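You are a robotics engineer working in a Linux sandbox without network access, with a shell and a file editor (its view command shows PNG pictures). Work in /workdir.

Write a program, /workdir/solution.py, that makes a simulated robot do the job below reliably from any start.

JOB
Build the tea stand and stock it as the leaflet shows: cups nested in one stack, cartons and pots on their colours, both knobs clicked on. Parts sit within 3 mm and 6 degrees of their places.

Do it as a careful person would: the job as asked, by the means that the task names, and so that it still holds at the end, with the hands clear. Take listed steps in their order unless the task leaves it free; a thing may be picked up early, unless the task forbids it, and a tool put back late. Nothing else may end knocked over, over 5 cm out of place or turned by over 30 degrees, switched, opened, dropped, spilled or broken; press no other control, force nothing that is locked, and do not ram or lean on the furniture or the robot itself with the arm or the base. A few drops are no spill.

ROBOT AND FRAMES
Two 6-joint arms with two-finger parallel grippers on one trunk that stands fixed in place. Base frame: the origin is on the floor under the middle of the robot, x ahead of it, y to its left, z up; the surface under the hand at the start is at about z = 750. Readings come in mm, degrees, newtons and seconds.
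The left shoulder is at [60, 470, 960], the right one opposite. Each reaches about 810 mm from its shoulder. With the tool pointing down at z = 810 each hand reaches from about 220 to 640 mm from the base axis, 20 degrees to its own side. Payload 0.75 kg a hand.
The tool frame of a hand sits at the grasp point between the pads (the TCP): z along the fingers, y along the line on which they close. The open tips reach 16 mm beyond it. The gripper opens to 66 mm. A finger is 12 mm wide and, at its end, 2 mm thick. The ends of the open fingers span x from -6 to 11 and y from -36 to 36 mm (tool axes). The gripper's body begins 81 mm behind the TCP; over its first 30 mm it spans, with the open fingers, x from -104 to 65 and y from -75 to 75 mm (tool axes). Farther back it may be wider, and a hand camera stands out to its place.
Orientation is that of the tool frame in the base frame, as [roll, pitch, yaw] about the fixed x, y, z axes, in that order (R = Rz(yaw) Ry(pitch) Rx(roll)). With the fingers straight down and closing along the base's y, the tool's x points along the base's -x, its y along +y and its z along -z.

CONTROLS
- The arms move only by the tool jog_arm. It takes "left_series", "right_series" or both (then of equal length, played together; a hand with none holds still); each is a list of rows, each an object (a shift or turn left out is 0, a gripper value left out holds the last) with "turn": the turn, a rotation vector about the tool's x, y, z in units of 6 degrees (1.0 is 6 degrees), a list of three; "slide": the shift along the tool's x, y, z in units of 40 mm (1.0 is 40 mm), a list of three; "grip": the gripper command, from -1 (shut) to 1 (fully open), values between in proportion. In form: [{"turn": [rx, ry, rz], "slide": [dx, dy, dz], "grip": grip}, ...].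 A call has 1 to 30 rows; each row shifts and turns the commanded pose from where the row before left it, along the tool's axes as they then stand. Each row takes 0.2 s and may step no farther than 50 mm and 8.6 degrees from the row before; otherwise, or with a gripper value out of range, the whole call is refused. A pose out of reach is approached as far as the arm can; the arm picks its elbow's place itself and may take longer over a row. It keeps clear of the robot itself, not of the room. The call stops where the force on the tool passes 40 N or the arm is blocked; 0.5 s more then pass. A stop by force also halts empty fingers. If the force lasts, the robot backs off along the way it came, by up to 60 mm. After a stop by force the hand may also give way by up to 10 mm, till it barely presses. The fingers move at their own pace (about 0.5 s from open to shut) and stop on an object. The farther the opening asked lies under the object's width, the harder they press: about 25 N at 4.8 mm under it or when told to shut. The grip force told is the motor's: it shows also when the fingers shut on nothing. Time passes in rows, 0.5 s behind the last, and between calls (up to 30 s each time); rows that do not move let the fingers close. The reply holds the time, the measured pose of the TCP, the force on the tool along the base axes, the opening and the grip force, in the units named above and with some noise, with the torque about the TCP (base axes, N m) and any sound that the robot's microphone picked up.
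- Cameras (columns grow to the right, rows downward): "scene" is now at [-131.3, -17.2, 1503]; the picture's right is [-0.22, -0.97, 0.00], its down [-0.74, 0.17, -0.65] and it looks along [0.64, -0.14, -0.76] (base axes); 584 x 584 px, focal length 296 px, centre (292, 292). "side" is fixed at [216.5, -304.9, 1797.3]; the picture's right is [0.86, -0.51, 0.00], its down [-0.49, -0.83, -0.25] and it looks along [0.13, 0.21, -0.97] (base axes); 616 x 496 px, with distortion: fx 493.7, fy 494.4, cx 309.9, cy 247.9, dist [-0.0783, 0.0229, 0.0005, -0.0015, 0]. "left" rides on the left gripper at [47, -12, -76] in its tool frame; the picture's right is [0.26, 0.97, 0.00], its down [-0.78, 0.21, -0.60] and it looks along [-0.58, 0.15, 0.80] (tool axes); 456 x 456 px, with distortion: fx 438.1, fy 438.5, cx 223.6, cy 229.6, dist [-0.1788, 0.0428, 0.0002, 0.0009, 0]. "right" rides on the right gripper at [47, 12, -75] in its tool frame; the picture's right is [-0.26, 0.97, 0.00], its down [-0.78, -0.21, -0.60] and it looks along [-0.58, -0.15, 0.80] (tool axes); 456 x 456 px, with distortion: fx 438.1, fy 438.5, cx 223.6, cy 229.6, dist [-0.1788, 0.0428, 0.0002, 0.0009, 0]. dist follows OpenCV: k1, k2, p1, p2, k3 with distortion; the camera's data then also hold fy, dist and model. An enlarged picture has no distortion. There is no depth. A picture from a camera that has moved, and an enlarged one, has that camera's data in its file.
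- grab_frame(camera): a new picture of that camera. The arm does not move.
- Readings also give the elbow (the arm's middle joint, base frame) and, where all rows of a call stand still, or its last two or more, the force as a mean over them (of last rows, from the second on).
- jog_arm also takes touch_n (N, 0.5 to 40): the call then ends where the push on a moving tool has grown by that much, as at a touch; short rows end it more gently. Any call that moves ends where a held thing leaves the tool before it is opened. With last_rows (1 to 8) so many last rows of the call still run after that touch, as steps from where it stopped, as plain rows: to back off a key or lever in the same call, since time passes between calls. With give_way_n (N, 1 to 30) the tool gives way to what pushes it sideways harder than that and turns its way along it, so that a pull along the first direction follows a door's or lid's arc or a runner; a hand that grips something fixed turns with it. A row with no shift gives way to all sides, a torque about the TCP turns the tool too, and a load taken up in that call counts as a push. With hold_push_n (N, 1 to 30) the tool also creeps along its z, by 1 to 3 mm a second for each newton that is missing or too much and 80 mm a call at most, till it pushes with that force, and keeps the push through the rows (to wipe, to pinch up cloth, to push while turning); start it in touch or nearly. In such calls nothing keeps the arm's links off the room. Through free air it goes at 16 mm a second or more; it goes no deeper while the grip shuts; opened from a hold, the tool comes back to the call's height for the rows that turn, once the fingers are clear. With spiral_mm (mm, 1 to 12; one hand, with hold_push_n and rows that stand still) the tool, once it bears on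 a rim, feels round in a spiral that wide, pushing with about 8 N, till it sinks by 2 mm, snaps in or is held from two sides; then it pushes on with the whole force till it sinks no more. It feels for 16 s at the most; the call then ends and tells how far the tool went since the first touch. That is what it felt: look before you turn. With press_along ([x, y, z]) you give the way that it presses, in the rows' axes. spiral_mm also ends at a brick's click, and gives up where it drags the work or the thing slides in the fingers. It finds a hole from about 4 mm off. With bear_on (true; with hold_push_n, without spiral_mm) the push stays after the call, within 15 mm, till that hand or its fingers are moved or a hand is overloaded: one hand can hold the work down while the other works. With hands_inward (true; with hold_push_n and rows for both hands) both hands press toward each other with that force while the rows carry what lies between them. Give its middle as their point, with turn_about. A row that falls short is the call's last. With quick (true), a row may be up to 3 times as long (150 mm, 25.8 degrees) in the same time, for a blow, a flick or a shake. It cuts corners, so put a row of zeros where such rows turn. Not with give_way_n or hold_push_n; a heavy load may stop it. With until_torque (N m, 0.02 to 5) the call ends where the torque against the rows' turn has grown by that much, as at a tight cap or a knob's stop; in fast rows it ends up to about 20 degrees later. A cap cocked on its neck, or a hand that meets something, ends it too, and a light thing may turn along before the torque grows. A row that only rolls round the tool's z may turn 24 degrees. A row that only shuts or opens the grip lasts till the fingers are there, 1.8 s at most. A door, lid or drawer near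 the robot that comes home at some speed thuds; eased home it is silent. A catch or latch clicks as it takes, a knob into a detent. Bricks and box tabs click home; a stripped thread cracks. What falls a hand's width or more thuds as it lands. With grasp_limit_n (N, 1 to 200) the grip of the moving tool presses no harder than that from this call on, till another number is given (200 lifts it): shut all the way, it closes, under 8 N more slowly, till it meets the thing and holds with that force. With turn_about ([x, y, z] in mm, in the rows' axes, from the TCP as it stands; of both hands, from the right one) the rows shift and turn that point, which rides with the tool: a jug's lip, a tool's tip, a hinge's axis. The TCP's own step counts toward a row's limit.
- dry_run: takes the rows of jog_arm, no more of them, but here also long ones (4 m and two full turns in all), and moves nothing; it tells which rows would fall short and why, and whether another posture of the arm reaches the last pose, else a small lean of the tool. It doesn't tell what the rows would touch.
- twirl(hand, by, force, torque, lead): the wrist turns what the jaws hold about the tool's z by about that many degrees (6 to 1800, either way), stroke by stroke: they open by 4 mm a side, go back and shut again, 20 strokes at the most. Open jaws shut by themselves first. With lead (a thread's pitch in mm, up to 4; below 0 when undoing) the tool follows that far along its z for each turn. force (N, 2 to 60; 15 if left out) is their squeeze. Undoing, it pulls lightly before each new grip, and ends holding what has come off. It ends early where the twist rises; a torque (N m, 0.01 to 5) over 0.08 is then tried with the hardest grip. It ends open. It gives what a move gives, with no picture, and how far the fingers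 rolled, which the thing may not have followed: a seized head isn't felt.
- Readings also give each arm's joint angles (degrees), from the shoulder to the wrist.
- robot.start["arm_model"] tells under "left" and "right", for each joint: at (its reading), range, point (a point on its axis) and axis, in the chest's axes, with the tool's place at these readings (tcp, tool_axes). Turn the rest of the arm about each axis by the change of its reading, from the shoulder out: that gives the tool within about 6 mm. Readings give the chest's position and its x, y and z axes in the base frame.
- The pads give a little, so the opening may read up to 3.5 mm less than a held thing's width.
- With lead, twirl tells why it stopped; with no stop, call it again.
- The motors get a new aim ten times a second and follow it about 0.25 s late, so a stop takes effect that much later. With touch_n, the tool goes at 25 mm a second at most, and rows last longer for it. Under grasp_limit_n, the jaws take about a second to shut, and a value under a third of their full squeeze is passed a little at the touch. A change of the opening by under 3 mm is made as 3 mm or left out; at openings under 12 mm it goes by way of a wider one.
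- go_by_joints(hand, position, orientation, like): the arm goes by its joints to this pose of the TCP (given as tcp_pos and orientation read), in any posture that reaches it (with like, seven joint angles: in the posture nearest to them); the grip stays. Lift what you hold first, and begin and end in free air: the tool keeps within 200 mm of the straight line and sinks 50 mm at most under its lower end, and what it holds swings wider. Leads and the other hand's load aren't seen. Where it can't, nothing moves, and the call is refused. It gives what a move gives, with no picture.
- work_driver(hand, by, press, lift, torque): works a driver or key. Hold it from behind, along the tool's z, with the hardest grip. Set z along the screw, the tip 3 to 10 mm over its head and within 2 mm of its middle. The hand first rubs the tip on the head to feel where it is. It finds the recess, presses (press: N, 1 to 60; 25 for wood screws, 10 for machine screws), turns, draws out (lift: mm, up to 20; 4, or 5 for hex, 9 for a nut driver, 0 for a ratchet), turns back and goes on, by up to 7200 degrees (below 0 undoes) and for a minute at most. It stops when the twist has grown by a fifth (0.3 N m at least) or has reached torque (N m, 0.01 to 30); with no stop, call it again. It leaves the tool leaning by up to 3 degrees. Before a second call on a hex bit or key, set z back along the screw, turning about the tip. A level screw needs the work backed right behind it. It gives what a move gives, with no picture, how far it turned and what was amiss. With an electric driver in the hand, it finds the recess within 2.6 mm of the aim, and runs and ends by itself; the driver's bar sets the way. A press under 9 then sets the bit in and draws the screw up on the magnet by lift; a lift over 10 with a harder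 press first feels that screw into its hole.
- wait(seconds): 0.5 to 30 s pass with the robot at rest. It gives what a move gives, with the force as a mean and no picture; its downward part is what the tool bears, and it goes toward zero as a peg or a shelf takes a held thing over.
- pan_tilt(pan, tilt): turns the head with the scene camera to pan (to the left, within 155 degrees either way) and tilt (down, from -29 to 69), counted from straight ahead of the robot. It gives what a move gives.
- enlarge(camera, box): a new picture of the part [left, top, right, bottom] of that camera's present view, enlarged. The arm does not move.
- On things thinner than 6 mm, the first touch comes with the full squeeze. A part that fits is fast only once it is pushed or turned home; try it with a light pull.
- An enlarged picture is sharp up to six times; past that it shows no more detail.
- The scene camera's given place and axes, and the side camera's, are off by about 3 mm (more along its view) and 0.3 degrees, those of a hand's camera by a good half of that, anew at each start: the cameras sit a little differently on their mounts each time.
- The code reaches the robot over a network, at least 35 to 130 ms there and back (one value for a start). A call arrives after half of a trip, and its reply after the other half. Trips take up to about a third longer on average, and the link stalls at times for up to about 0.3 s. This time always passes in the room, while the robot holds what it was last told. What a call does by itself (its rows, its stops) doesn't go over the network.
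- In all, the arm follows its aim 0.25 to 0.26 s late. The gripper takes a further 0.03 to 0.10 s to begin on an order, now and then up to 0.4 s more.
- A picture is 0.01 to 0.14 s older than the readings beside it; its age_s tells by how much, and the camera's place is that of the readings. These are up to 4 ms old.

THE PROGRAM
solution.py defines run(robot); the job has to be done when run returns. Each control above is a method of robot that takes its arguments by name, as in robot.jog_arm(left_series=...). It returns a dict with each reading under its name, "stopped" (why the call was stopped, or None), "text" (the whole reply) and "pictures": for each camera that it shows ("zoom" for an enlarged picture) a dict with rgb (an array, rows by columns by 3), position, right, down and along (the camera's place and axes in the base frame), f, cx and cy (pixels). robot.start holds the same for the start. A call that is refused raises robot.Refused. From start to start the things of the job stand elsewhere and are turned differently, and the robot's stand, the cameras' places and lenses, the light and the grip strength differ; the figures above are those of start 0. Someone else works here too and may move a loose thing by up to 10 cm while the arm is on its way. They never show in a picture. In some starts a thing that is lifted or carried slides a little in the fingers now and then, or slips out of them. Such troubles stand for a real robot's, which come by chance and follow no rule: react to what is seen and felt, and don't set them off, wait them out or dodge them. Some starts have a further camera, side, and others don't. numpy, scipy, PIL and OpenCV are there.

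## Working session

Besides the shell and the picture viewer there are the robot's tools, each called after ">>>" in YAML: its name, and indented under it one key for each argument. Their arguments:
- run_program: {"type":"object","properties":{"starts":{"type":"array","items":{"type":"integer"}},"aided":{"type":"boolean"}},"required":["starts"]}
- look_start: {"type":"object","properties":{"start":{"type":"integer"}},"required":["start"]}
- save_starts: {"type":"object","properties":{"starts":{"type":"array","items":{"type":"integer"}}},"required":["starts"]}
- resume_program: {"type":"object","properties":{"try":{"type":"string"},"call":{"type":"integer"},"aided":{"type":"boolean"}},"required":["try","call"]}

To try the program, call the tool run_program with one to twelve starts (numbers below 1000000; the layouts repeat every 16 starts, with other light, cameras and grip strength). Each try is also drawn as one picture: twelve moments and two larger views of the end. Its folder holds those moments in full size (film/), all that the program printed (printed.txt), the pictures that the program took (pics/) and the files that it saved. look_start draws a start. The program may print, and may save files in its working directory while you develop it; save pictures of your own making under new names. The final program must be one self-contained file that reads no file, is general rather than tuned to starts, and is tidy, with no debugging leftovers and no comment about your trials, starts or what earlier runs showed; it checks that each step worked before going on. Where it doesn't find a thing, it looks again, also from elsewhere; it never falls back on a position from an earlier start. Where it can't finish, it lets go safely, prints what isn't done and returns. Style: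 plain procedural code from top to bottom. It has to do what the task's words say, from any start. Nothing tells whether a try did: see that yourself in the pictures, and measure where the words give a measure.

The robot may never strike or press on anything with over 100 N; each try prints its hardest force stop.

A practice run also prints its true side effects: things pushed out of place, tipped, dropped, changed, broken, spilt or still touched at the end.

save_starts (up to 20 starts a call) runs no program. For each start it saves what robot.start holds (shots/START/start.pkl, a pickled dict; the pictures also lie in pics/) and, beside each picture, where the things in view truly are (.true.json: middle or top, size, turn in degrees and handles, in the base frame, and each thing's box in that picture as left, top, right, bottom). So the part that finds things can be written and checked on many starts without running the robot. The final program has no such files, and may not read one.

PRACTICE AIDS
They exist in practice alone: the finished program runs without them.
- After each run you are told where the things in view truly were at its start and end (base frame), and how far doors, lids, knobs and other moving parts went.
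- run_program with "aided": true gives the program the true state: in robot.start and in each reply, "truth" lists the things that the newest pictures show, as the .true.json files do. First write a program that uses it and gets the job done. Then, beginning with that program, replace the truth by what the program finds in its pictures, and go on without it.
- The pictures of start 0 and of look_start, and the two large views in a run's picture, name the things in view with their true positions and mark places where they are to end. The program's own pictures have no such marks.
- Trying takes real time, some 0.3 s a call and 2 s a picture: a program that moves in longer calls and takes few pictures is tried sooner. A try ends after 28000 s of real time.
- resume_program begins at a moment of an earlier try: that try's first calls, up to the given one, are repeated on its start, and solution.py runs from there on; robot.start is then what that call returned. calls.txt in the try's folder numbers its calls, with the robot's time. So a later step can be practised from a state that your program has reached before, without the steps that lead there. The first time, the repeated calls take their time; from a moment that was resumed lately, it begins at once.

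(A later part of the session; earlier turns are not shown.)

```bash
cd /workdir; cat src/60_plan.py src/70_handle.py
```

```text
# ---------------------------------------------------------------- grasps
# A spot is where the middle of the pads lies on a thing: x, y, z, the turn and the roll of the line on which the
# fingers close, the width that they meet, and how little that hold is liked.

def spots_of(kind):
    if kind == "wall":
        return [(x, 0, 42, 0, 0, 6, (x / 70) ** 2) for x in (0, -22, 22, -68, 68, -95, 95)]
    if kind == "divider":
        return [(x, 0, z, 0, 0, 6, (x / 70) ** 2 + cost) for x in (0, -16, 16, -32, 32, -45, 45) for z, cost in ((50, 0), (57, 0.5))]
    if kind == "panel":
        places = ((0, 118), (12, 116), (23, 98), (34, 78), (44, 58))
        return [(side * x, 0, z, 0, 0, 6, (x / 70) ** 2) for x, z in places for side in (1, -1) if x or side > 0]
    if kind == "rail":
        return [(x, 0, z, 0, roll, 24 * np.cos(np.radians(roll)) + 10 * abs(np.sin(np.radians(roll))), (x / 60) ** 2 + (roll / 25) ** 2)
                for x in (0, -25, 25, -50, 50, -75, 75, -100, 100) for roll, z in ((0, 9), (-22, 6), (22, 6), (-34, 6), (34, 6))]
    if kind in CARTONS:
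        spots = [(0, y, z, 90, 0, 56, abs(y) / 15 + cost) for y in (0, -4, 4) for z, cost in ((63, 0), (69, 0.3), (73, 1))]
        return spots + [(x, 0, 63, 0, 0, 22, (x / 30) ** 2) for x in (0, -14, 14)]
    if kind in POTS:
        return [(0, 0, 56, 0, 0, 34, 0), (0, 0, 63, 0, 0, 34, 0.4)]
    return [(0, 0, 53, 0, 0, 59, 0)] if kind == "cup" else [(0, 0, 11, 0, 0, 20, 0)]


def grasps_of(kind):
    """All poses of the tool, in a thing's axes, that hold it with the palm clear of it."""
    body = SHAPES[kind]
    if "grasps" not in body:
        body["grasps"] = []
        palms = np.vstack([skin(arm["palm"]["shape"])[::3] for arm in ARMS.values()])
        for (x, y, z, yaw, roll, width, cost), lean in itertools.product(spots_of(kind), np.arange(-67.5, 68, 7.5)):
            T = flat(x, y, z, yaw) @ pose(rotation=turn((roll, 0, 0)) @ turn((0, lean + 180, 0))) @ pose(-PAD)
            if distance_to(body, np.eye(4), apply(T, palms)).min() > 8:
                depth = body["high"][2] - apply(T, finger_points(width))[:, 2].min()
                body["grasps"].append(dict(T=T, width=width, opening=min(width + 18, 66), depth=depth,
                                           cost=cost + 0.6 * (lean / 60) ** 2))
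    return body["grasps"]


def twins(thing, T):
    """The poses in which a thing looks the same as in T."""
    return np.array([T @ flat(0, 0, 0, yaw) for yaw in range(0, 360, 15 if thing["shape"]["round"] else 180)])


# ---------------------------------------------------------------- choosing arms and grasps
# A site is one end of a transfer for one arm: it knows the tool's poses for each grasp and each twin of the thing's pose.

def entry_height(thing, T, land):
    """How far above its place a thing is clear of all that stands near."""
    return 10 - min(height_over(land, apply(T, skin(thing["shape"])))[2], 0)


def site(arm, thing, T, land, grasps, taking):
    places = twins(thing, T)
    poses = places[None] @ np.array([grasp["T"] for grasp in grasps])[:, None]
    above = poses.copy()
    above[..., 2, 3] += HOVER + (np.array([[grasp["depth"]] for grasp in grasps]) if taking else entry_height(thing, T, land) - 10)
    q = joints_for(arm, poses)
    bounds = strain(arm, q) + strain(arm, joints_for(arm, above)) + 0.2 * (q[..., 3] / 150) ** 2 + 0.2 * (q[..., 5] / 150) ** 2
    return dict(arm=arm, land=land, grasps=grasps, places=places, poses=poses, q=q, bounds=bounds, taking=taking, rated={})


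def rate(end, index):
    """The cost of a grasp at a site, with the room that it leaves, and the twin pose for which that holds."""
    if index not in end["rated"]:
        grasp, best = end["grasps"][index], (np.inf, None)
        fingers = finger_points(grasp["opening"] if end["taking"] else min(grasp["width"] + RELEASE, 66))
        for twin in np.argsort(end["bounds"][index]):
            if end["bounds"][index, twin] >= best[0]:
                break
            finger_room = room(end["land"], apply(end["poses"][index, twin], fingers))
            arm_room = room(end["land"], arm_points(end["arm"], end["q"][index, twin])) if finger_room > 1 else 0
            if arm_room > 4:
                cost = end["bounds"][index, twin] + 3 / finger_room + 12 / arm_room - 15 / MARGINS[-1]
                best = min(best, (cost, end["places"][twin]), key=lambda item: item[0])
        end["rated"][index] = best
    return end["rated"][index]


def best_grasps(ends, count=1, limit=np.inf):
    """The best grasps that serve at all these sites, as (cost, index) pairs."""
    grasps = ends[0]["grasps"]
    bounds = np.array([grasp["cost"] for grasp in grasps]) + sum(end["bounds"].min(1) for end in ends)
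    found = []
    for index in np.argsort(bounds):
        if bounds[index] >= (found[-1][0] if len(found) == count else limit):
            break
        cost = grasps[index]["cost"]
        for end in ends:
            cost = cost + rate(end, index)[0] if cost < limit else np.inf
        if cost < limit:
            found = sorted(found + [(cost, index)])[:count]
    return found


def transfer(cost, source, target, index):
    return dict(cost=cost, arm=source["arm"], grasp=source["grasps"][index], start=rate(source, index)[1], end=rate(target, index)[1])


def free_places(thing, land):
    """Poses on the tray or the table in which a thing would stand well apart from all others."""
    tray, places = where(THINGS["tray"]), []
    if thing["kind"] in PLATES + ("rail",):
        spans = [flat(x, y, 10 if thing["kind"] == "rail" else 0) for x in ((-20, 0, 20) if thing["kind"] == "rail" else (-110, 110)) for y in (-145.7, -92.8)]
        places = [tray @ T for T in spans if height_over(land, apply(tray @ T, skin(thing["shape"])))[2] > -10.5]
        if thing["kind"] in PLATES:
            return places
    foot = skin(thing["shape"])[skin(thing["shape"])[:, 2] < 12]
    for x, y, yaw in itertools.product(range(-540, 541, 45), range(-160, 121, 40), (0,) if thing["shape"]["round"] else range(0, 180, 30)):
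        local = flat(x, y, 0 if abs(x) < 372 else TABLE_Z - TRAY_Z, yaw)
        points = apply(local, foot)
        if abs(points[:, 0]).max() < 600 and points[:, 1].min() > -205 and height_over(land, apply(tray, points))[-1] > -1:
            places.append(tray @ local)
    return places


def plan_relay(thing, sources, targets, land):
    """The first of two transfers, by way of a free place, or None."""
    firsts, seconds = ([(end, best_grasps([end], 14)) for end in ends] for ends in (sources, targets))
    found = []
    for T in free_places(thing, land):
        halves = [[(end, [index for _, index in good], np.array([cost for cost, _ in good]),
                    site(end["arm"], thing, T, land, [end["grasps"][index] for _, index in good], not end["taking"]))
                   for end, good in ends if good] for ends in (firsts, seconds)]
        if all(halves):
            found.append((sum(min((costs + stop["bounds"].min(1)).min() for _, _, costs, stop in half) for half in halves), halves))
    best = dict(cost=np.inf)
    for bound, halves in sorted(found, key=lambda item: item[0])[:40]:
        if bound < best["cost"]:
            first, second = (min(((cost + rate(stop, k)[0], end, indices[k], rate(stop, k)[1]) for end, indices, costs, stop in half
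                                  for k, cost in enumerate(costs)), key=lambda item: item[0]) for half in halves)
            if first[0] + second[0] < best["cost"]:
                _, end, index, place = first
                best = dict(cost=first[0] + second[0], arm=end["arm"], grasp=end["grasps"][index], start=rate(end, index)[1], end=place)
    return best if "arm" in best else None


def sites_for(thing, goal):
    land, grasps = relief(without=thing), grasps_of(thing["kind"])
    return land, *([site(arm, thing, T, land, grasps, T is not goal) for arm in ARMS.values()] for T in (where(thing), goal))


def plan_direct(sources, targets):
    found = [transfer(cost, *ends, index) for ends in zip(sources, targets) for cost, index in best_grasps(ends)]
    return min(found, key=lambda plan: plan["cost"], default=None)


# ---------------------------------------------------------------- fine moves

def look(arm, points):
    """Corrects what is believed, from the hand's own camera and from enlarged views of the points by the other two."""
    cameras = ["scene"] + ([other(arm)["name"]] if other(arm)["resting"] else [])
    return observe([take(camera, points) for camera in cameras] + [take(arm["name"])])


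def surroundings(thing, T, margin=25):
    low, high = thing["shape"]["low"] - margin, thing["shape"]["high"] + margin
    return around(T, *zip(low, high))


def align(arm, goal, tolerance=0.6):
    """Turns the tool as in the goal and brings it over the goal, at its present height."""
    for _ in range(4):
        tool = where(arm["tool"])
        if norm(difference(tool, goal)[3:]) < tolerance:
            break
        jog(arm, [corrected_aim(arm, shifted(goal, (tool[2, 3] - goal[2, 3]) * UP))], 15)


def slack(arm):
    """How far the tool is above its aim: some millimetres when it has come down freely, and more where it presses."""
    return arm["reading"][2, 3] - arm["aim"][2, 3]


def descend(arm, point, target, share=0.4, least=1.5, steer=True, press=3.0):
    """Lowers a point of the tool to a target in ever smaller steps. Returns False where it comes to bear on something.

    The joints' friction is steady only while they keep turning one way, so the tool never rises on its way."""
    last = np.zeros(3)
    for _ in range(40):
        before = apply(where(arm["tool"]), point)
        error = target - before
        if error[2] > -0.4:
            return True
        shift = 0.4 * error + 0.5 * (error - last) if steer else np.zeros(3)
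        shift[2] = max(error[2] - 0.3, min(-least, share * error[2])) - max(-slack(arm), 0)
        last = error
        if jog(arm, [shifted(arm["aim"], shift)], 12):
            return False
        if apply(where(arm["tool"]), point)[2] - before[2] < min(0.7 * shift[2], -0.8):
            arm["free"] = min(slack(arm), FREE_SLACK)
        elif slack(arm) > arm["free"] + press:
            return False
    return False


def feel(arm, point, target):
    """Slides what rests on a rim toward the target. Returns whether it has sunk."""
    height, moved = apply(where(arm["tool"]), point)[2], 0
    for _ in range(8):
        before = apply(where(arm["tool"]), point)
        error = (target - before) * (1, 1, 0)
        if before[2] < height - 1.3 or norm(error) < 0.2:
            break
        jog(arm, [shifted(arm["aim"], unit(error) * (0.5 if moved > 0.3 else 1.1))])
        moved = norm(apply(where(arm["tool"]), point) - before)
    return apply(where(arm["tool"]), point)[2] < height - 1.3


def rise(arm, height):
    """Lifts the tool straight up by about that much, or as far as the arm reaches."""
    goal = shifted(where(arm["tool"]), height * UP)
    for _ in range(3):
        lack = goal[2, 3] - where(arm["tool"])[2, 3]
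        if lack < 4:
            break
        target = tool_at(arm, raised(arm, arm["q"], lack))
        aim = corrected_aim(arm, target)
        jog(arm, [shifted(aim, max(slack(arm) + 11, 0) * UP)], 14)
    arm["free"] = FREE_SLACK


def relax(arm):
    """Takes the push out of the arm, so that the hand does not sink as it lets go."""
    if slack(arm) > arm["free"] + 1:
        jog(arm, [shifted(arm["aim"], (slack(arm) - arm["free"]) * UP)])


# ---------------------------------------------------------------- taking hold and letting go

def holds(arm):
    return arm["held"] is not None and arm["opening"] > arm["grasp"]["width"] - (9 if arm["grasp"]["width"] > 12 else 4.2)


def attach(arm, thing, grasp):
    """Lets a thing ride with the hand that has shut on it, squared up between the pads."""
    T = inverse(where(arm["tool"])) @ where(thing)
    nominal = inverse(grasp["T"])
    pad = apply(inverse(T), PAD)
    if not thing["shape"]["round"]:
        R = turn(np.degrees(np.cross(T[:3, :3] @ nominal[1, :3], (0, 1, 0)))) @ T[:3, :3]
        T = pose(PAD - R @ pad, R)
    T[1, 3] -= apply(T, apply(grasp["T"], PAD))[1]
    put(arm["grip"], where(arm["tool"]), arm["tool"], (0.8, 0.25, 0.8, 0.5, 1.0, 0.5))
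    put(thing, where(arm["tool"]) @ T, arm["grip"], np.full(6, 0.05))
    arm.update(held=thing, grasp=grasp)


def let_go(arm, carrier):
    thing = arm["held"]
    relax(arm)
    put(thing, where(thing), carrier, (0.8, 0.8, 0.8, 1, 1, 0.5))
    arm["held"] = None
    set_opening(arm, arm["grasp"]["width"] + RELEASE)


def pick(arm, thing, plan):
    """Takes a thing from where it stands. Returns whether the hand holds it."""
    grasp = plan["grasp"]
    hold = inverse(where(thing)) @ plan["start"] @ grasp["T"]
    arm["resting"] = False
    set_opening(arm, grasp["opening"])
    if not travel(arm, shifted(where(thing) @ hold, (grasp["depth"] + HOVER) * UP)):
        return False
    loosen(thing, (1, 1, 0.1, 0.1, 0.1, 0.1 if thing["shape"]["round"] else 1))
    if agreement(look(arm, surroundings(thing, where(thing))), thing)[0] < 0.4:
        thing["known"] = False
        return False
    align(arm, where(thing) @ hold, 1.0)
    for height in (grasp["depth"] + 2, 0):
        if not descend(arm, PAD, apply(where(thing) @ hold, PAD) + height * UP, share=0.5, least=3.0):
            return False
        if height:
            look(arm, surroundings(thing, where(thing)))
    set_opening(arm, 0, grasp_limit_n=SQUEEZE.get(thing["kind"], 200))
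    attach(arm, thing, grasp)
    rise(arm, 25)
    return holds(arm)


# ---------------------------------------------------------------- putting things in their places
# A place is a frame with "gates": the heights above it at which the thing has to be exactly over it.

def hand_pose(arm, T):
    """The pose of the tool that brings what it holds to T."""
    return T @ inverse(where(arm["held"])) @ where(arm["tool"])


def foot_of(arm):
    return (inverse(where(arm["tool"])) @ where(arm["held"]))[:3, 3]


def lower_held(arm, place, height, **options):
    return descend(arm, foot_of(arm), where(place)[:3, 3] + height * UP, **options)


def height_in(thing, place):
    return where(thing)[2, 3] - where(place)[2, 3]


def look_held(arm, place, touched=False):
    """Looks at what the hand holds and at its place. Returns whether it is still seen in the hand."""
    thing = arm["held"]
    loosen(arm["grip"], (0.5, 0.1, 0.5, 0.2, 0.7, 0.2))
    if touched:
        loosen(arm["grip"], (1, 0.3, 1, 0.5, 2, 0.3))
        loosen(THINGS["base"], (2, 2, 0, 0, 0, 0.7))
    points = np.vstack([surroundings(thing, T) for T in (where(place), where(thing))])
    return holds(arm) and agreement(look(arm, points), thing)[0] > 0.35


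def enter(arm, place):
    """Lowers what the hand holds through all gates of its place. Returns whether it has passed them."""
    thing = arm["held"]
    for gate in place["gates"]:
        if height_in(thing, place) < gate - 2:
            continue
        free = lower_held(arm, place, gate + 4)
        if not look_held(arm, place, not free):
            return False
        for _ in range(3):
            if lower_held(arm, place, gate - 2.5, share=0):
                break
            if not look_held(arm, place, True):
                return False
            if height_in(thing, place) > gate - 2 and not feel(arm, foot_of(arm), where(place)[:3, 3]):
                return False
    return True


def seat(arm, place):
    """Takes what the hand holds to its place and lets go of it there. Returns whether that was done."""
    thing = arm["held"]
    clear = max(entry_height(thing, where(place), relief()) - 10, place["gates"][0])
    if not travel(arm, hand_pose(arm, shifted(where(place), (clear + HOVER) * UP))):
        return False
    for attempt in range(6):
        if not look_held(arm, place, attempt > 0):
            return False
        align(arm, hand_pose(arm, where(place)), 0.4)
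        if clear > place["gates"][0] + 10:
            lower_held(arm, place, clear + 2, share=0.5, least=3)
        if enter(arm, place):
            lower_held(arm, place, place["drop"], share=0.5, least=2.5, steer=False, press=PRESS.get(thing["kind"], 5))
            let_go(arm, THINGS["base"] if place["on"] is not THINGS["tray"] else place["on"])
            rise(arm, arm["grasp"]["depth"] + 15)
            return True
        rise(arm, place["gates"][0] + HOVER - height_in(thing, place))
    return False
```

```bash
cd /workdir; cat src/80_job.py src/wrap.py src/e8.py dev.py tmp/t_plan.py; ls runs | tail -30
```

```text
# ---------------------------------------------------------------- the job

def tray_point(arm, point):
    """A point in the tray's axes, with x counted toward this arm's side."""
    return apply(where(THINGS["tray"]), np.multiply(point, (-arm["side"], 1, 1)))


def go_and_see(arm, eye, target):
    T = viewpoint(arm, eye, target)
    arm["resting"] = False
    if T is None or not travel(arm, T):
        return []
    view = take(arm["name"])
    return [frozen(view)] if observe([view]) else []


def rest(arm):
    """Takes a hand aside, to where its camera sees the stand."""
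    if not arm["resting"]:
        set_opening(arm, 66)
        go_and_see(arm, tray_point(arm, (470, -150, 330)), apply(where(THINGS["base"]), (0, 0, 50)))
        arm["resting"] = True


def search_table():
    """Looks from all sides for the loose things that are not known."""
    STATE["floor"] = TRAY_Z + 160
    views = []
    for arm in ARMS.values():
        rest(other(arm)) if STATE.get("surveyed") else None
        for eye, target in SURVEY_LOOKS:
            views += go_and_see(arm, tray_point(arm, eye), tray_point(arm, target))
        rest(arm)
    scene = table_views()
    observe(scene)
    views += [frozen(view) for view in scene]
    for view in views:
        explain(view)
    for kinds in 2 * (("cup",), CARTONS, POTS, ("knob",)):
        for thing in THINGS.values():
            if thing["kind"] in kinds and not thing["known"]:
                find(thing, views)
    STATE["floor"] = TABLE_Z


def survey():
    """Finds all parts, and the errors of both arms. Returns whether the kit was found."""
    STATE["floor"] = TRAY_Z + 160
    for arm in ARMS.values():
        travel(arm, tool_pose((300, arm["side"] * 520, 1080), -UP, (-1, 0, 0)))
    if not find_kit():
        return False
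    search_table()
    return True


def set_up(robot):
    start = robot.start
    STATE.update(robot=robot, wide=start["pictures"])
    STATE["scene"] = frame(np.eye(4), frame(stated_pose(start["pictures"]["scene"])), (3, 3, 5, 0.3, 0.3, 0.3))
    for hand in ("left", "right"):
        set_up_arm(start, hand)
    note_reply(start)
    set_up_things()


def leaflet():
    """The places on the stand, in the order in which they are filled."""
    base, places = THINGS["base"], []
    way, floor = np.sign(base["T"][0, 0]), DECK - RECESS_DEPTH

    def add(kind, T, gates, drop=0.0):
        places.append(frame(T, base, kind=kind, gates=gates, drop=drop, thing=None))

    for side in (way, -way):
        add("wall", flat(0, side * WALL_Y, DECK - GROOVE_DEPTH), (GROOVE_DEPTH,))
    for side in (-way, way):
        add("divider", flat(side * DIVIDER_X, 0, PLATE_Z, 90), (44.5, 22))
    for colour in CARTONS[::int(way)] + POTS[::int(way)]:
        add(colour, flat(POCKET_X[colour], 0, floor, 90), (RECESS_DEPTH,))
    add("cup", flat(CUP_X, 0, floor), (RECESS_DEPTH,))
    for number in range(1, 5):
        add("cup", flat(CUP_X, 0, floor + number * CUP_PITCH), (62 - CUP_PITCH,), 19 - CUP_PITCH)
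    for side in (-way, way):
        add("panel", flat(side * PANEL_X, 0, PLATE_Z, 90), (44.5, 22))
    add("rail", flat(0, 0, PLATE_Z + 135), (22,))
    for side in (way, -way):
        add("knob", flat(side * PANEL_X, 0, PLATE_Z + 145), (12,), -2)
    return places


def sits(thing, place):
    """Whether a thing is where its place is, well within what the job allows."""
    misses = np.array([difference(T, where(thing)) for T in twins(thing, where(place))])
    return bool((norm(misses[:, :3], axis=1) < 2.7).any() and norm(misses[:, 3:5], axis=1).min() < 4.5
                and (thing["shape"]["round"] or abs(misses[:, 5]).min() < 4.5))


def choose(place):
    """The thing and the plan by which a place is best filled, or a thing is brought nearer to it."""
    plans, goal = [], where(place)
    things = [t for t in known_things() if t["kind"] == place["kind"] and not t["done"]]
    ends = [sites_for(thing, goal) for thing in things]
    plans = [dict(plan, thing=thing, place=place) for thing, (_, *sites) in zip(things, ends) if (plan := plan_direct(*sites))]
    for thing, (land, *sites) in zip(things, ends):
        if min((plan["cost"] for plan in plans), default=np.inf) > 6 and (plan := plan_relay(thing, *sites, land)):
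            gate = 10 if thing["kind"] in PLATES else 0
            stop = frame(inverse(where(THINGS["tray"])) @ plan["end"], THINGS["tray"], gates=(gate,), drop=0.0)
            plans.append(dict(plan, cost=plan["cost"] + 2, thing=thing, place=stop))
    return min(plans, key=lambda plan: plan["cost"], default=None)


def fill(place):
    """Brings a part to its place. Returns whether it sits there."""
    for _ in range(6):
        plan = choose(place)
        if plan is None:
            search_table()
            continue
        arm, thing, stop = plan["arm"], plan["thing"], plan["place"]
        stop["T"] = inverse(where(stop["on"])) @ plan["end"]
        rest(other(arm))
        if not pick(arm, thing, plan):
            return False
        if not seat(arm, stop):
            return False
        put(thing, where(stop), thing["on"], (1.5, 1.5, 2, 1.5, 1.5, 1))
        loosen(THINGS["base"], (1, 1, 0, 0, 0, 0.3))
        seen = agreement(look(arm, surroundings(thing, where(stop))), thing)[0] > 0.4
        if stop is place:
            thing["done"], place["thing"] = True, thing
            return seen and sits(thing, place)
    return False


# ======================================== development only
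import pickle,time,os,glob,functools
np.set_printoptions(precision=2,suppress=True,linewidth=200)
DEV=dict(n=0,calls=0,log=None,pics=True,truth={},moves=[])
def L(*a):
    if DEV['log'] is None: DEV['log']=open('log.txt','w')
    print('[%d t%.0f c%.0f]'%(DEV['calls'],STATE.get('reply',{}).get('time_s',0),time.process_time()),*a,file=DEV['log'],flush=True)
class Counting:
    def __init__(s,r): s.r=r; s.start=r.start; s.Refused=r.Refused
    def __getattr__(s,k):
        f=getattr(s.r,k)
        def g(**kw):
            DEV['calls']+=1
            r=f(**kw)
            snd=[l for l in r.get('text','').split('\n') if 'sound' in l.lower() or 'heard' in l.lower()]
            if snd: L('SOUND',snd,[(a,b) for a,b in r.items() if 'sound' in a])
            if r.get('truth'): DEV['truth']=r['truth']
            return r
        return g
def draw(view,groups):
    im=view['rgb'].astype(np.float32); gain=230/np.percentile(im[::4,::4],98)
    im=(255*np.clip(im*gain/255,0,1)**.85).astype(np.uint8)
    for g in groups:
        if g['view'] is view:
            for p,ok in zip(g['pixels'],g['good']):
                cv2.circle(im,tuple(np.round((p-.5)*16).astype(int).tolist()),14,(0,255,0) if ok else (255,0,255),-1,cv2.LINE_AA,4)
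    return cv2.resize(im,(520,520),interpolation=cv2.INTER_AREA) if im.shape[0]>520 else cv2.copyMakeBorder(im,0,520-im.shape[0],0,520-im.shape[1],0)
def rel(t,to=None):
    D=inverse(where(THINGS['base']) if to is None else to)@where(t); return np.r_[D[:3,3],turn_vector(D[:3,:3])]
def at():
    a=DEV.get('arm'); p=DEV.get('place')
    return rel(a['held'],where(p)) if a and p and a['held'] else ''
_observe=observe
def observe(views,things=None):
    if DEV.get('in'): return _observe(views,things)
    DEV['in']=True
    before={h:where(a['tool']) for h,a in ARMS.items()}; held={h:inverse(before[h])@where(a['held']) for h,a in ARMS.items() if a['held']}
    B=where(THINGS['base']); a0=at()
    try: G=_observe(views,things)
    finally: DEV['in']=False
    DEV['n']+=1
    if DEV['pics']: cv2.imwrite('v%03d.jpg'%DEV['n'],np.hstack([draw(v,G) for v in views])[...,::-1])
    h=views[-1]['camera']; txt=''
    if h in ARMS:
        txt='corr %.1f'%norm(difference(before[h],where(ARMS[h]['tool']))[:3])
        if h in held:
            sl=difference(held[h],inverse(where(ARMS[h]['tool']))@where(ARMS[h]['held']))
            txt+=' %s %s %.2f%s at %s'%('slip' if norm(sl[:3])<2.5 and norm(sl[3:])<3 else 'SLIDE',sl.round(1),agreement(G,ARMS[h]['held'])[0],[agreement(G,ARMS[h]['held'],v)[1] for v in views],at())
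    db=difference(B,where(THINGS['base']))
    if norm(db)>1: txt+=' base %s'%db.round(1)
    poor=[(t['name'],round(s,2),round(n/max(s,.01))) for t in known_things() for s,n in [agreement(G,t)] if s<.5 and sum(len(g['good']) for g in G if g['thing'] is t)>15]
    L('look',DEV['n'],' '.join('%s%.2f'%(v['camera'][0],agreement(G,view=v)[0]) for v in views),txt,'POOR %s'%str(poor).replace('np.float64','') if poor else '')
    return G
_jog=jog
def jog(arm,aims,stride=30.0,**o):
    a=arm['aim']; b=where(arm['tool']); q0=arm['q']; r=_jog(arm,aims,stride,**o); T=where(arm['tool'])
    DEV['moves'].append((arm['name'],a,aims[-1],arm['reading'],arm['q']-arm['flange']['total'],arm['held'] and arm['held']['kind'],r,arm['shoulder'],arm['lengths']))
    L('    jog',arm['name'][0],len(aims),'d',(aims[-1][:3,3]-a[:3,3]).round(1),'mv',(T[:3,3]-b[:3,3]).round(1),'off',(arm['reading'][:3,3]-arm['aim'][:3,3]).round(1),'w',arm['opening'],'STOP '+r if r else '',at())
    return r
def logged(name,before=None,after=None):
    f=globals()[name]
    def g(*a,**k):
        if before: before(*a,**k)
        r=f(*a,**k)
        if after: after(r,*a,**k)
        return r
    globals()[name]=g
def describe(p):
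    if p is None: return None
    G=p['grasp']['T']
    return '%s %s cost %.1f at %s w%d along %s%s'%(p['thing']['name'],p['arm']['name'],p['cost'],apply(G,PAD).round(),p['grasp']['width'],(p['start']@G)[:3,2],' RELAY %s'%p['place']['T'][:3,3] if p['place']['on'] is THINGS['tray'] else '')
logged('choose',None,lambda r,p,*a:L('PLAN',p['kind'],describe(r)))
logged('pick',lambda *a:DEV.update(place=None),lambda r,arm,t,p:L('PICK',t['name'],r,arm['opening']))
logged('seat',lambda arm,p:DEV.update(arm=arm,place=p),lambda r,arm,p:L('SEAT',r))
logged('enter',None,lambda r,*a:L(' ENTER',r,at()))
logged('feel',None,lambda r,*a:L('  FEEL',r,at()))
logged('lower_held',None,lambda r,arm,p,h,**k:L('  lower',h,r,at()))
logged('let_go',lambda *a:L('  release',at()))
logged('travel',None,lambda r,arm,g:r or L('TRAVEL FAILED',difference(where(arm['tool']),g)))
logged('sits',None,lambda r,t,p:L('SITS',t['name'],r,rel(t,where(p))))
logged('search_table',None,lambda r,*a:L('SEARCH missing',[n for n,t in THINGS.items() if not t['known']]))
def checkpoint(tag):
    note_reply(STATE['robot'].wait(seconds=.5))
    r=STATE.pop('robot'); sh={k:(b.pop('skin',None),b.pop('grasps',None)) for k,b in SHAPES.items()}
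    pickle.dump((STATE,FRAMES,ARMS,THINGS,DEV['calls']),open('cp_%s.pkl'%tag,'wb')); STATE['robot']=r
    for k,b in SHAPES.items():
        for key,v in zip(('skin','grasps'),sh[k]):
            if v is not None: b[key]=v
    pickle.dump(DEV['moves'],open('moves.pkl','wb'))
    L('CHECKPOINT',tag)
def resume(robot):
    "state saved at the moment that robot.start shows, or False"
    if robot.start['time_s']<1: return False
    S,F,A,T,calls=pickle.load(open('/workdir/runs/%s/cp_%s.pkl'%RESUME,'rb'))
    STATE.update(S); FRAMES[:]=F; ARMS.update(A); THINGS.update(T); DEV['calls']=calls
    for th in THINGS.values(): th['shape']=SHAPES[th['kind']]
    STATE['robot']=robot
    return True
RESUME=None
def run(robot):
    robot=Counting(robot)
    if not resume(robot):
        set_up(robot); survey(); STATE['surveyed']=True; STATE['places']=leaflet(); checkpoint('00')
    for k,place in enumerate(STATE['places']):
        if place['thing']: continue
        r=fill(place); L('FILL',k,place['kind'],r); print(k,place['kind'],r)
        checkpoint('%02d'%(k+1))
        if place['thing'] is None: break
    for arm in ARMS.values():
        if not arm['held']: rest(arm)
import glob,pickle,time,sys,os
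for _f in sorted(glob.glob('/workdir/src/[0-9]*.py')):
    exec(compile(open(_f).read(),_f,'exec'))
from PIL import Image
np.set_printoptions(precision=2,suppress=True,linewidth=170)
def draw(view,groups,s=1.5,gain=None):
    im=view['rgb'].astype(float); gain=gain or 230/np.percentile(im,98)
    im=cv2.resize((255*np.clip(im*gain/255,0,1)**.85).astype(np.uint8),None,fx=s,fy=s,interpolation=cv2.INTER_CUBIC)
    for g in groups:
        if g['view'] is view:
            for p,ok in zip(g['pixels'],g.get('good',np.ones(len(g['pixels']),bool))):
                cv2.circle(im,tuple(np.round((p*s-.5)*16).astype(int).tolist()),18,(0,255,0) if ok else (255,0,255),-1,cv2.LINE_AA,4)
    return im
def sheet(ims,f,cols=3):
    h=max(i.shape[0] for i in ims);w=max(i.shape[1] for i in ims)
    W=np.zeros((h*((len(ims)+cols-1)//cols),w*cols,3),np.uint8)
    for k,i in enumerate(ims): W[k//cols*h:k//cols*h+i.shape[0],k%cols*w:k%cols*w+i.shape[1]]=i
    Image.fromarray(W).save(f)
def edge_report(G,shp,minn=6,thr=0.12):
    "per-edge triangulated offsets in the shape's frame"
    acc={}
    for g in G:
        if g['thing']['shape'] is not shp: continue
        _,J=locate(g,[g['thing']]); Jn=np.einsum('ni,nij->nj',g['across'],J)[:,:3]
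        for j,p,e,m,ok in zip(Jn,g['points'],g['edges'],g['miss'],g['good']):
            acc.setdefault(e if e<500 else (500,int(p[2]//12)),[]).append((j,p,m,ok))
    for e,l in sorted(acc.items(),key=lambda a:str(a[0])):
        if len(l)<minn: continue
        J=np.array([a[0] for a in l]);p=np.array([a[1] for a in l]);m=np.array([a[2] for a in l]);ok=np.mean([a[3] for a in l])
        if isinstance(e,tuple):
            r=unit(p*[1,1,0]); print('  sil z',e[1]*12+6,len(l),'dr',np.median(m/(J*r).sum(1)).round(2)); continue
        allp=shp['points'][shp['edges']==e]; t=shp['tangents'][shp['edges']==e]; c=allp.mean(0)
        ring=abs(t.mean(0)).max()<.5
        A=np.c_[(J*unit((p-c)*[1,1,0])).sum(1),J[:,2],J[:,0],J[:,1]] if ring else J
        x=np.zeros(A.shape[1])
        for _ in range(8):
            w=1/(1+((m-A@x)/.6)**2)**2; H=(A.T*w)@A+np.eye(len(x))*(np.array([1,1,8,8]) if ring else 1.5); x=np.linalg.solve(H,A.T@(w*m))
        if abs(x).max()>thr: print('  ring' if ring else '  line',c.round(1),norm(allp[0]-c).round(1) if ring else t[0].round(1),len(l),round(ok,2),x)
def plot(series,f,w=1300,h=150):
    "series: list of (title, x, [y...])"
    ims=[]
    for title,x,ys in series:
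        im=np.full((h,w,3),255,np.uint8); x=np.array(x,float); lo=min(np.min(y) for y in ys); hi=max(np.max(y) for y in ys)+1e-9
        for y,c in zip(ys,[(0,0,0),(220,0,0),(0,140,0),(0,0,220),(200,120,0),(160,0,160)]):
            p=np.c_[10+(x-x.min())/(np.ptp(x)+1e-9)*(w-20),h-6-(np.array(y)-lo)/(hi-lo)*(h-24)]
            cv2.polylines(im,[np.round(p*16).astype(np.int32)],False,c,1,cv2.LINE_AA,4)
        cv2.putText(im,'%s  y %.2f..%.2f  x %.0f..%.0f'%(title,lo,hi,x.min(),x.max()),(4,13),0,.45,(0,0,0),1,cv2.LINE_AA); im[-1]=128; ims.append(im)
    Image.fromarray(np.vstack(ims)).save(f)
def load_state(f):
    S,F,A,T,*rest=pickle.load(open(f,'rb'))
    STATE.clear(); STATE.update(S); FRAMES[:]=F; ARMS.clear(); ARMS.update(A); THINGS.clear(); THINGS.update(T)
    for t in THINGS.values(): t['shape']=SHAPES[t['kind']]
    return rest
exec(open('/workdir/dev.py').read())
import json
def world(k):
    start=pickle.load(open('shots/%d/start.pkl'%k,'rb'))
    STATE.clear(); STATE['covariance']=np.zeros((0,0)); FRAMES.clear(); ARMS.clear(); THINGS.clear()
    for h in ('left','right'): set_up_arm(start,h)
    note_reply(start); set_up_things(); STATE['floor']=TABLE_Z
    d=json.load(open(glob.glob('shots/%d/pics/*scene.true.json'%k)[0]))['things']
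    rail=[x for x in d if 'rail' in x['name']][0]
    tray=flat(*rail['centre'][:2],755,rail['yaw'])@pose((0,-103,0)); THINGS['tray'].update(T=tray,known=True)
    def st(n,T): THINGS[n].update(T=inverse(tray)@T,known=True)
    for n,_,h in PARTS:
        if h is not None: st(n,tray@h)
    b=[x for x in d if 'base' in x['name']][0]; st('base',flat(*b['centre'][:2],755,b['yaw']))
    for i,x in enumerate([x for x in d if 'cup' in x['name']]): st('cup %d'%(i+1),flat(*(np.array(x['centre'])-[0,0,31])))
    for n,x in zip(CARTONS,[x for x in d if 'carton' in x['name']]): st(n+' carton',flat(*(np.array(x['centre'])-[0,0,39]),x['yaw']+90))
    for n,p in (('white pot',(277,-138.5)),('black pot',(215.8,-148.8)),('knob 1',(-195.8,71)),('knob 2',(-236,110))):
        T=tray@flat(*p,0)
        if height_over(relief(),apply(T,skin(THINGS[n]['shape'])))[0]>-1: st(n,T)
def goals():
    B=where(THINGS['base']); s=1 if B[0,1]>0 else -1
    L=[('rail',None),('far wall',flat(0,42*s,18)),('near wall',flat(0,-42*s,18)),('first divider',flat(-45*s,0,29.5,90)),('second divider',flat(45*s,0,29.5,90))]
    L+=[(c+' carton',flat(POCKET_X[c],0,18,90)) for c in CARTONS[::s]]+[(c+' pot',flat(POCKET_X[c],0,18)) for c in POTS[::s]]
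    L+=[('cup %d'%(i+1),flat(-90,0,18+8*i)) for i in range(5)]
    L+=[('first panel',flat(-135*s,0,29.5,90)),('second panel',flat(135*s,0,29.5,90)),('rail',flat(0,0,164.5)),('knob 1',flat(135*s,0,174.5)),('knob 2',flat(-135*s,0,174.5))]
    return [(n,None if T is None else B@T) for n,T in L]
def desc(p):
    G=p['grasp']['T']; z=G[:3,2]
    return '%s%.1f@%s/%d'%(p['arm']['name'][0],p['cost'],','.join('%d'%round(v) for v in apply(G,PAD)[[0,2]]),np.degrees(np.arccos(-z[2])).round())
if __name__=='__main__':
  for k in map(int,sys.argv[1:]):
    world(k); t0=time.process_time(); out=[]
    for n,goal in goals():
        th=THINGS[n]
        if not th['known']: continue
        park=goal is None
        if park: goal=where(THINGS['base'])@flat(0,0,164.5)
        land,S,T=sites_for(th,goal)
        p=None if park else plan_direct(S,T); txt=n.replace(' ','')[:7]+':'
        if p is None or p['cost']>6:
            if p: txt+='(%.0f)'%p['cost']
            r=plan_relay(th,S,T,land) if th['kind'] not in('wall','divider','panel') else None
            if r and (p is None or r['cost']+2<p['cost']):
                th['T']=inverse(where(th['on']))@r['end']; txt+='R'+desc(r)+str(th['T'][:2,3].round().astype(int))
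                if park: out.append(txt); continue
                land,S,T=sites_for(th,goal); p=plan_direct(S,T)
            elif p is None: txt+='NONE'+str([[round(c,1) for c,_ in best_grasps([e])] for e in S+T]).replace('np.float64','')
        if p: txt+=desc(p)
        out.append(txt)
        if not park: th['T']=inverse(where(th['on']))@goal
    print(k,round(time.process_time()-t0),' '.join(out),flush=True)
015_start2
015_start3
015_start4
015_start5
015_start6
015_start7
016_start10
016_start11
016_start12
016_start13
016_start14
016_start15
016_start8
016_start9
017_start0
017_start12
018_start0
019_start0
020_start0
021_start0
021_start3
021_start7
022_start0
023_start0
024_start1
024_start2
024_start4
024_start5
025_start2
025_start4
```

View /workdir/start0/pics/000_scene.png

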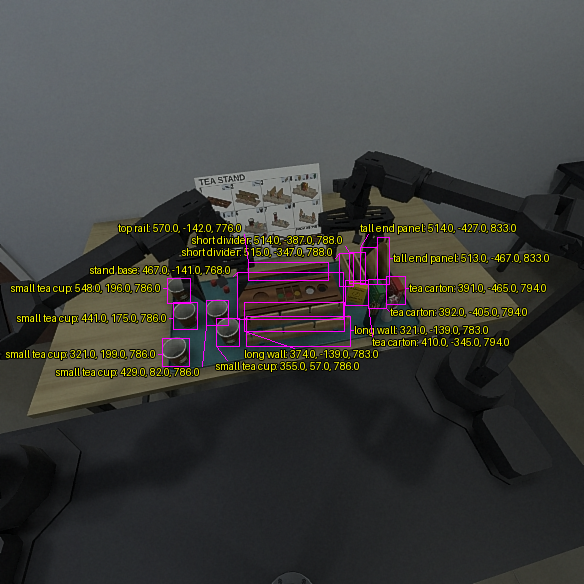

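```bash
cd /workdir; ls pics tmp | head -100; ls runs/021_start0 | head -30; ls runs/021_start0/film; cat runs/021_start0/printed.txt | tail -60
```

```text
pics:

tmp:
C.pkl
R.pkl
a.png
a3.py
a4.py
a5.py
all.png
b.png
dev_old.py
e2.pkl
rect.py
sc0.pkl
t1.py
t10.py
t11.py
t12.py
t2.py
t3.py
t4.py
t4b.py
t5.py
t6.py
t7.py
t8.py
t9.py
t_col.py
t_col2.py
t_ev.py
t_find.py
t_find2.py
t_find3.py
t_plan.py
calls.txt
cp_00.pkl
cp_01.pkl
cp_02.pkl
cp_03.pkl
cp_04.pkl
cp_05.pkl
cp_06.pkl
cp_07.pkl
cp_08.pkl
cp_09.pkl
cp_10.pkl
film
film.png
log.txt
moves.pkl
pics
printed.txt
solution.py
v001.jpg
v002.jpg
v003.jpg
v004.jpg
v005.jpg
v006.jpg
v007.jpg
v008.jpg
v009.jpg
v010.jpg
v011.jpg
00_0s.png
01_28s.png
02_87s.png
03_114s.png
04_142s.png
05_177s.png
06_252s.png
07_312s.png
08_385s.png
09_474s.png
10_651s.png
11_737s.png
0 wall True
1 wall True
2 divider False
3 divider False
4 green True
5 red True
6 yellow False
7 white True
8 black True
9 cup False
```

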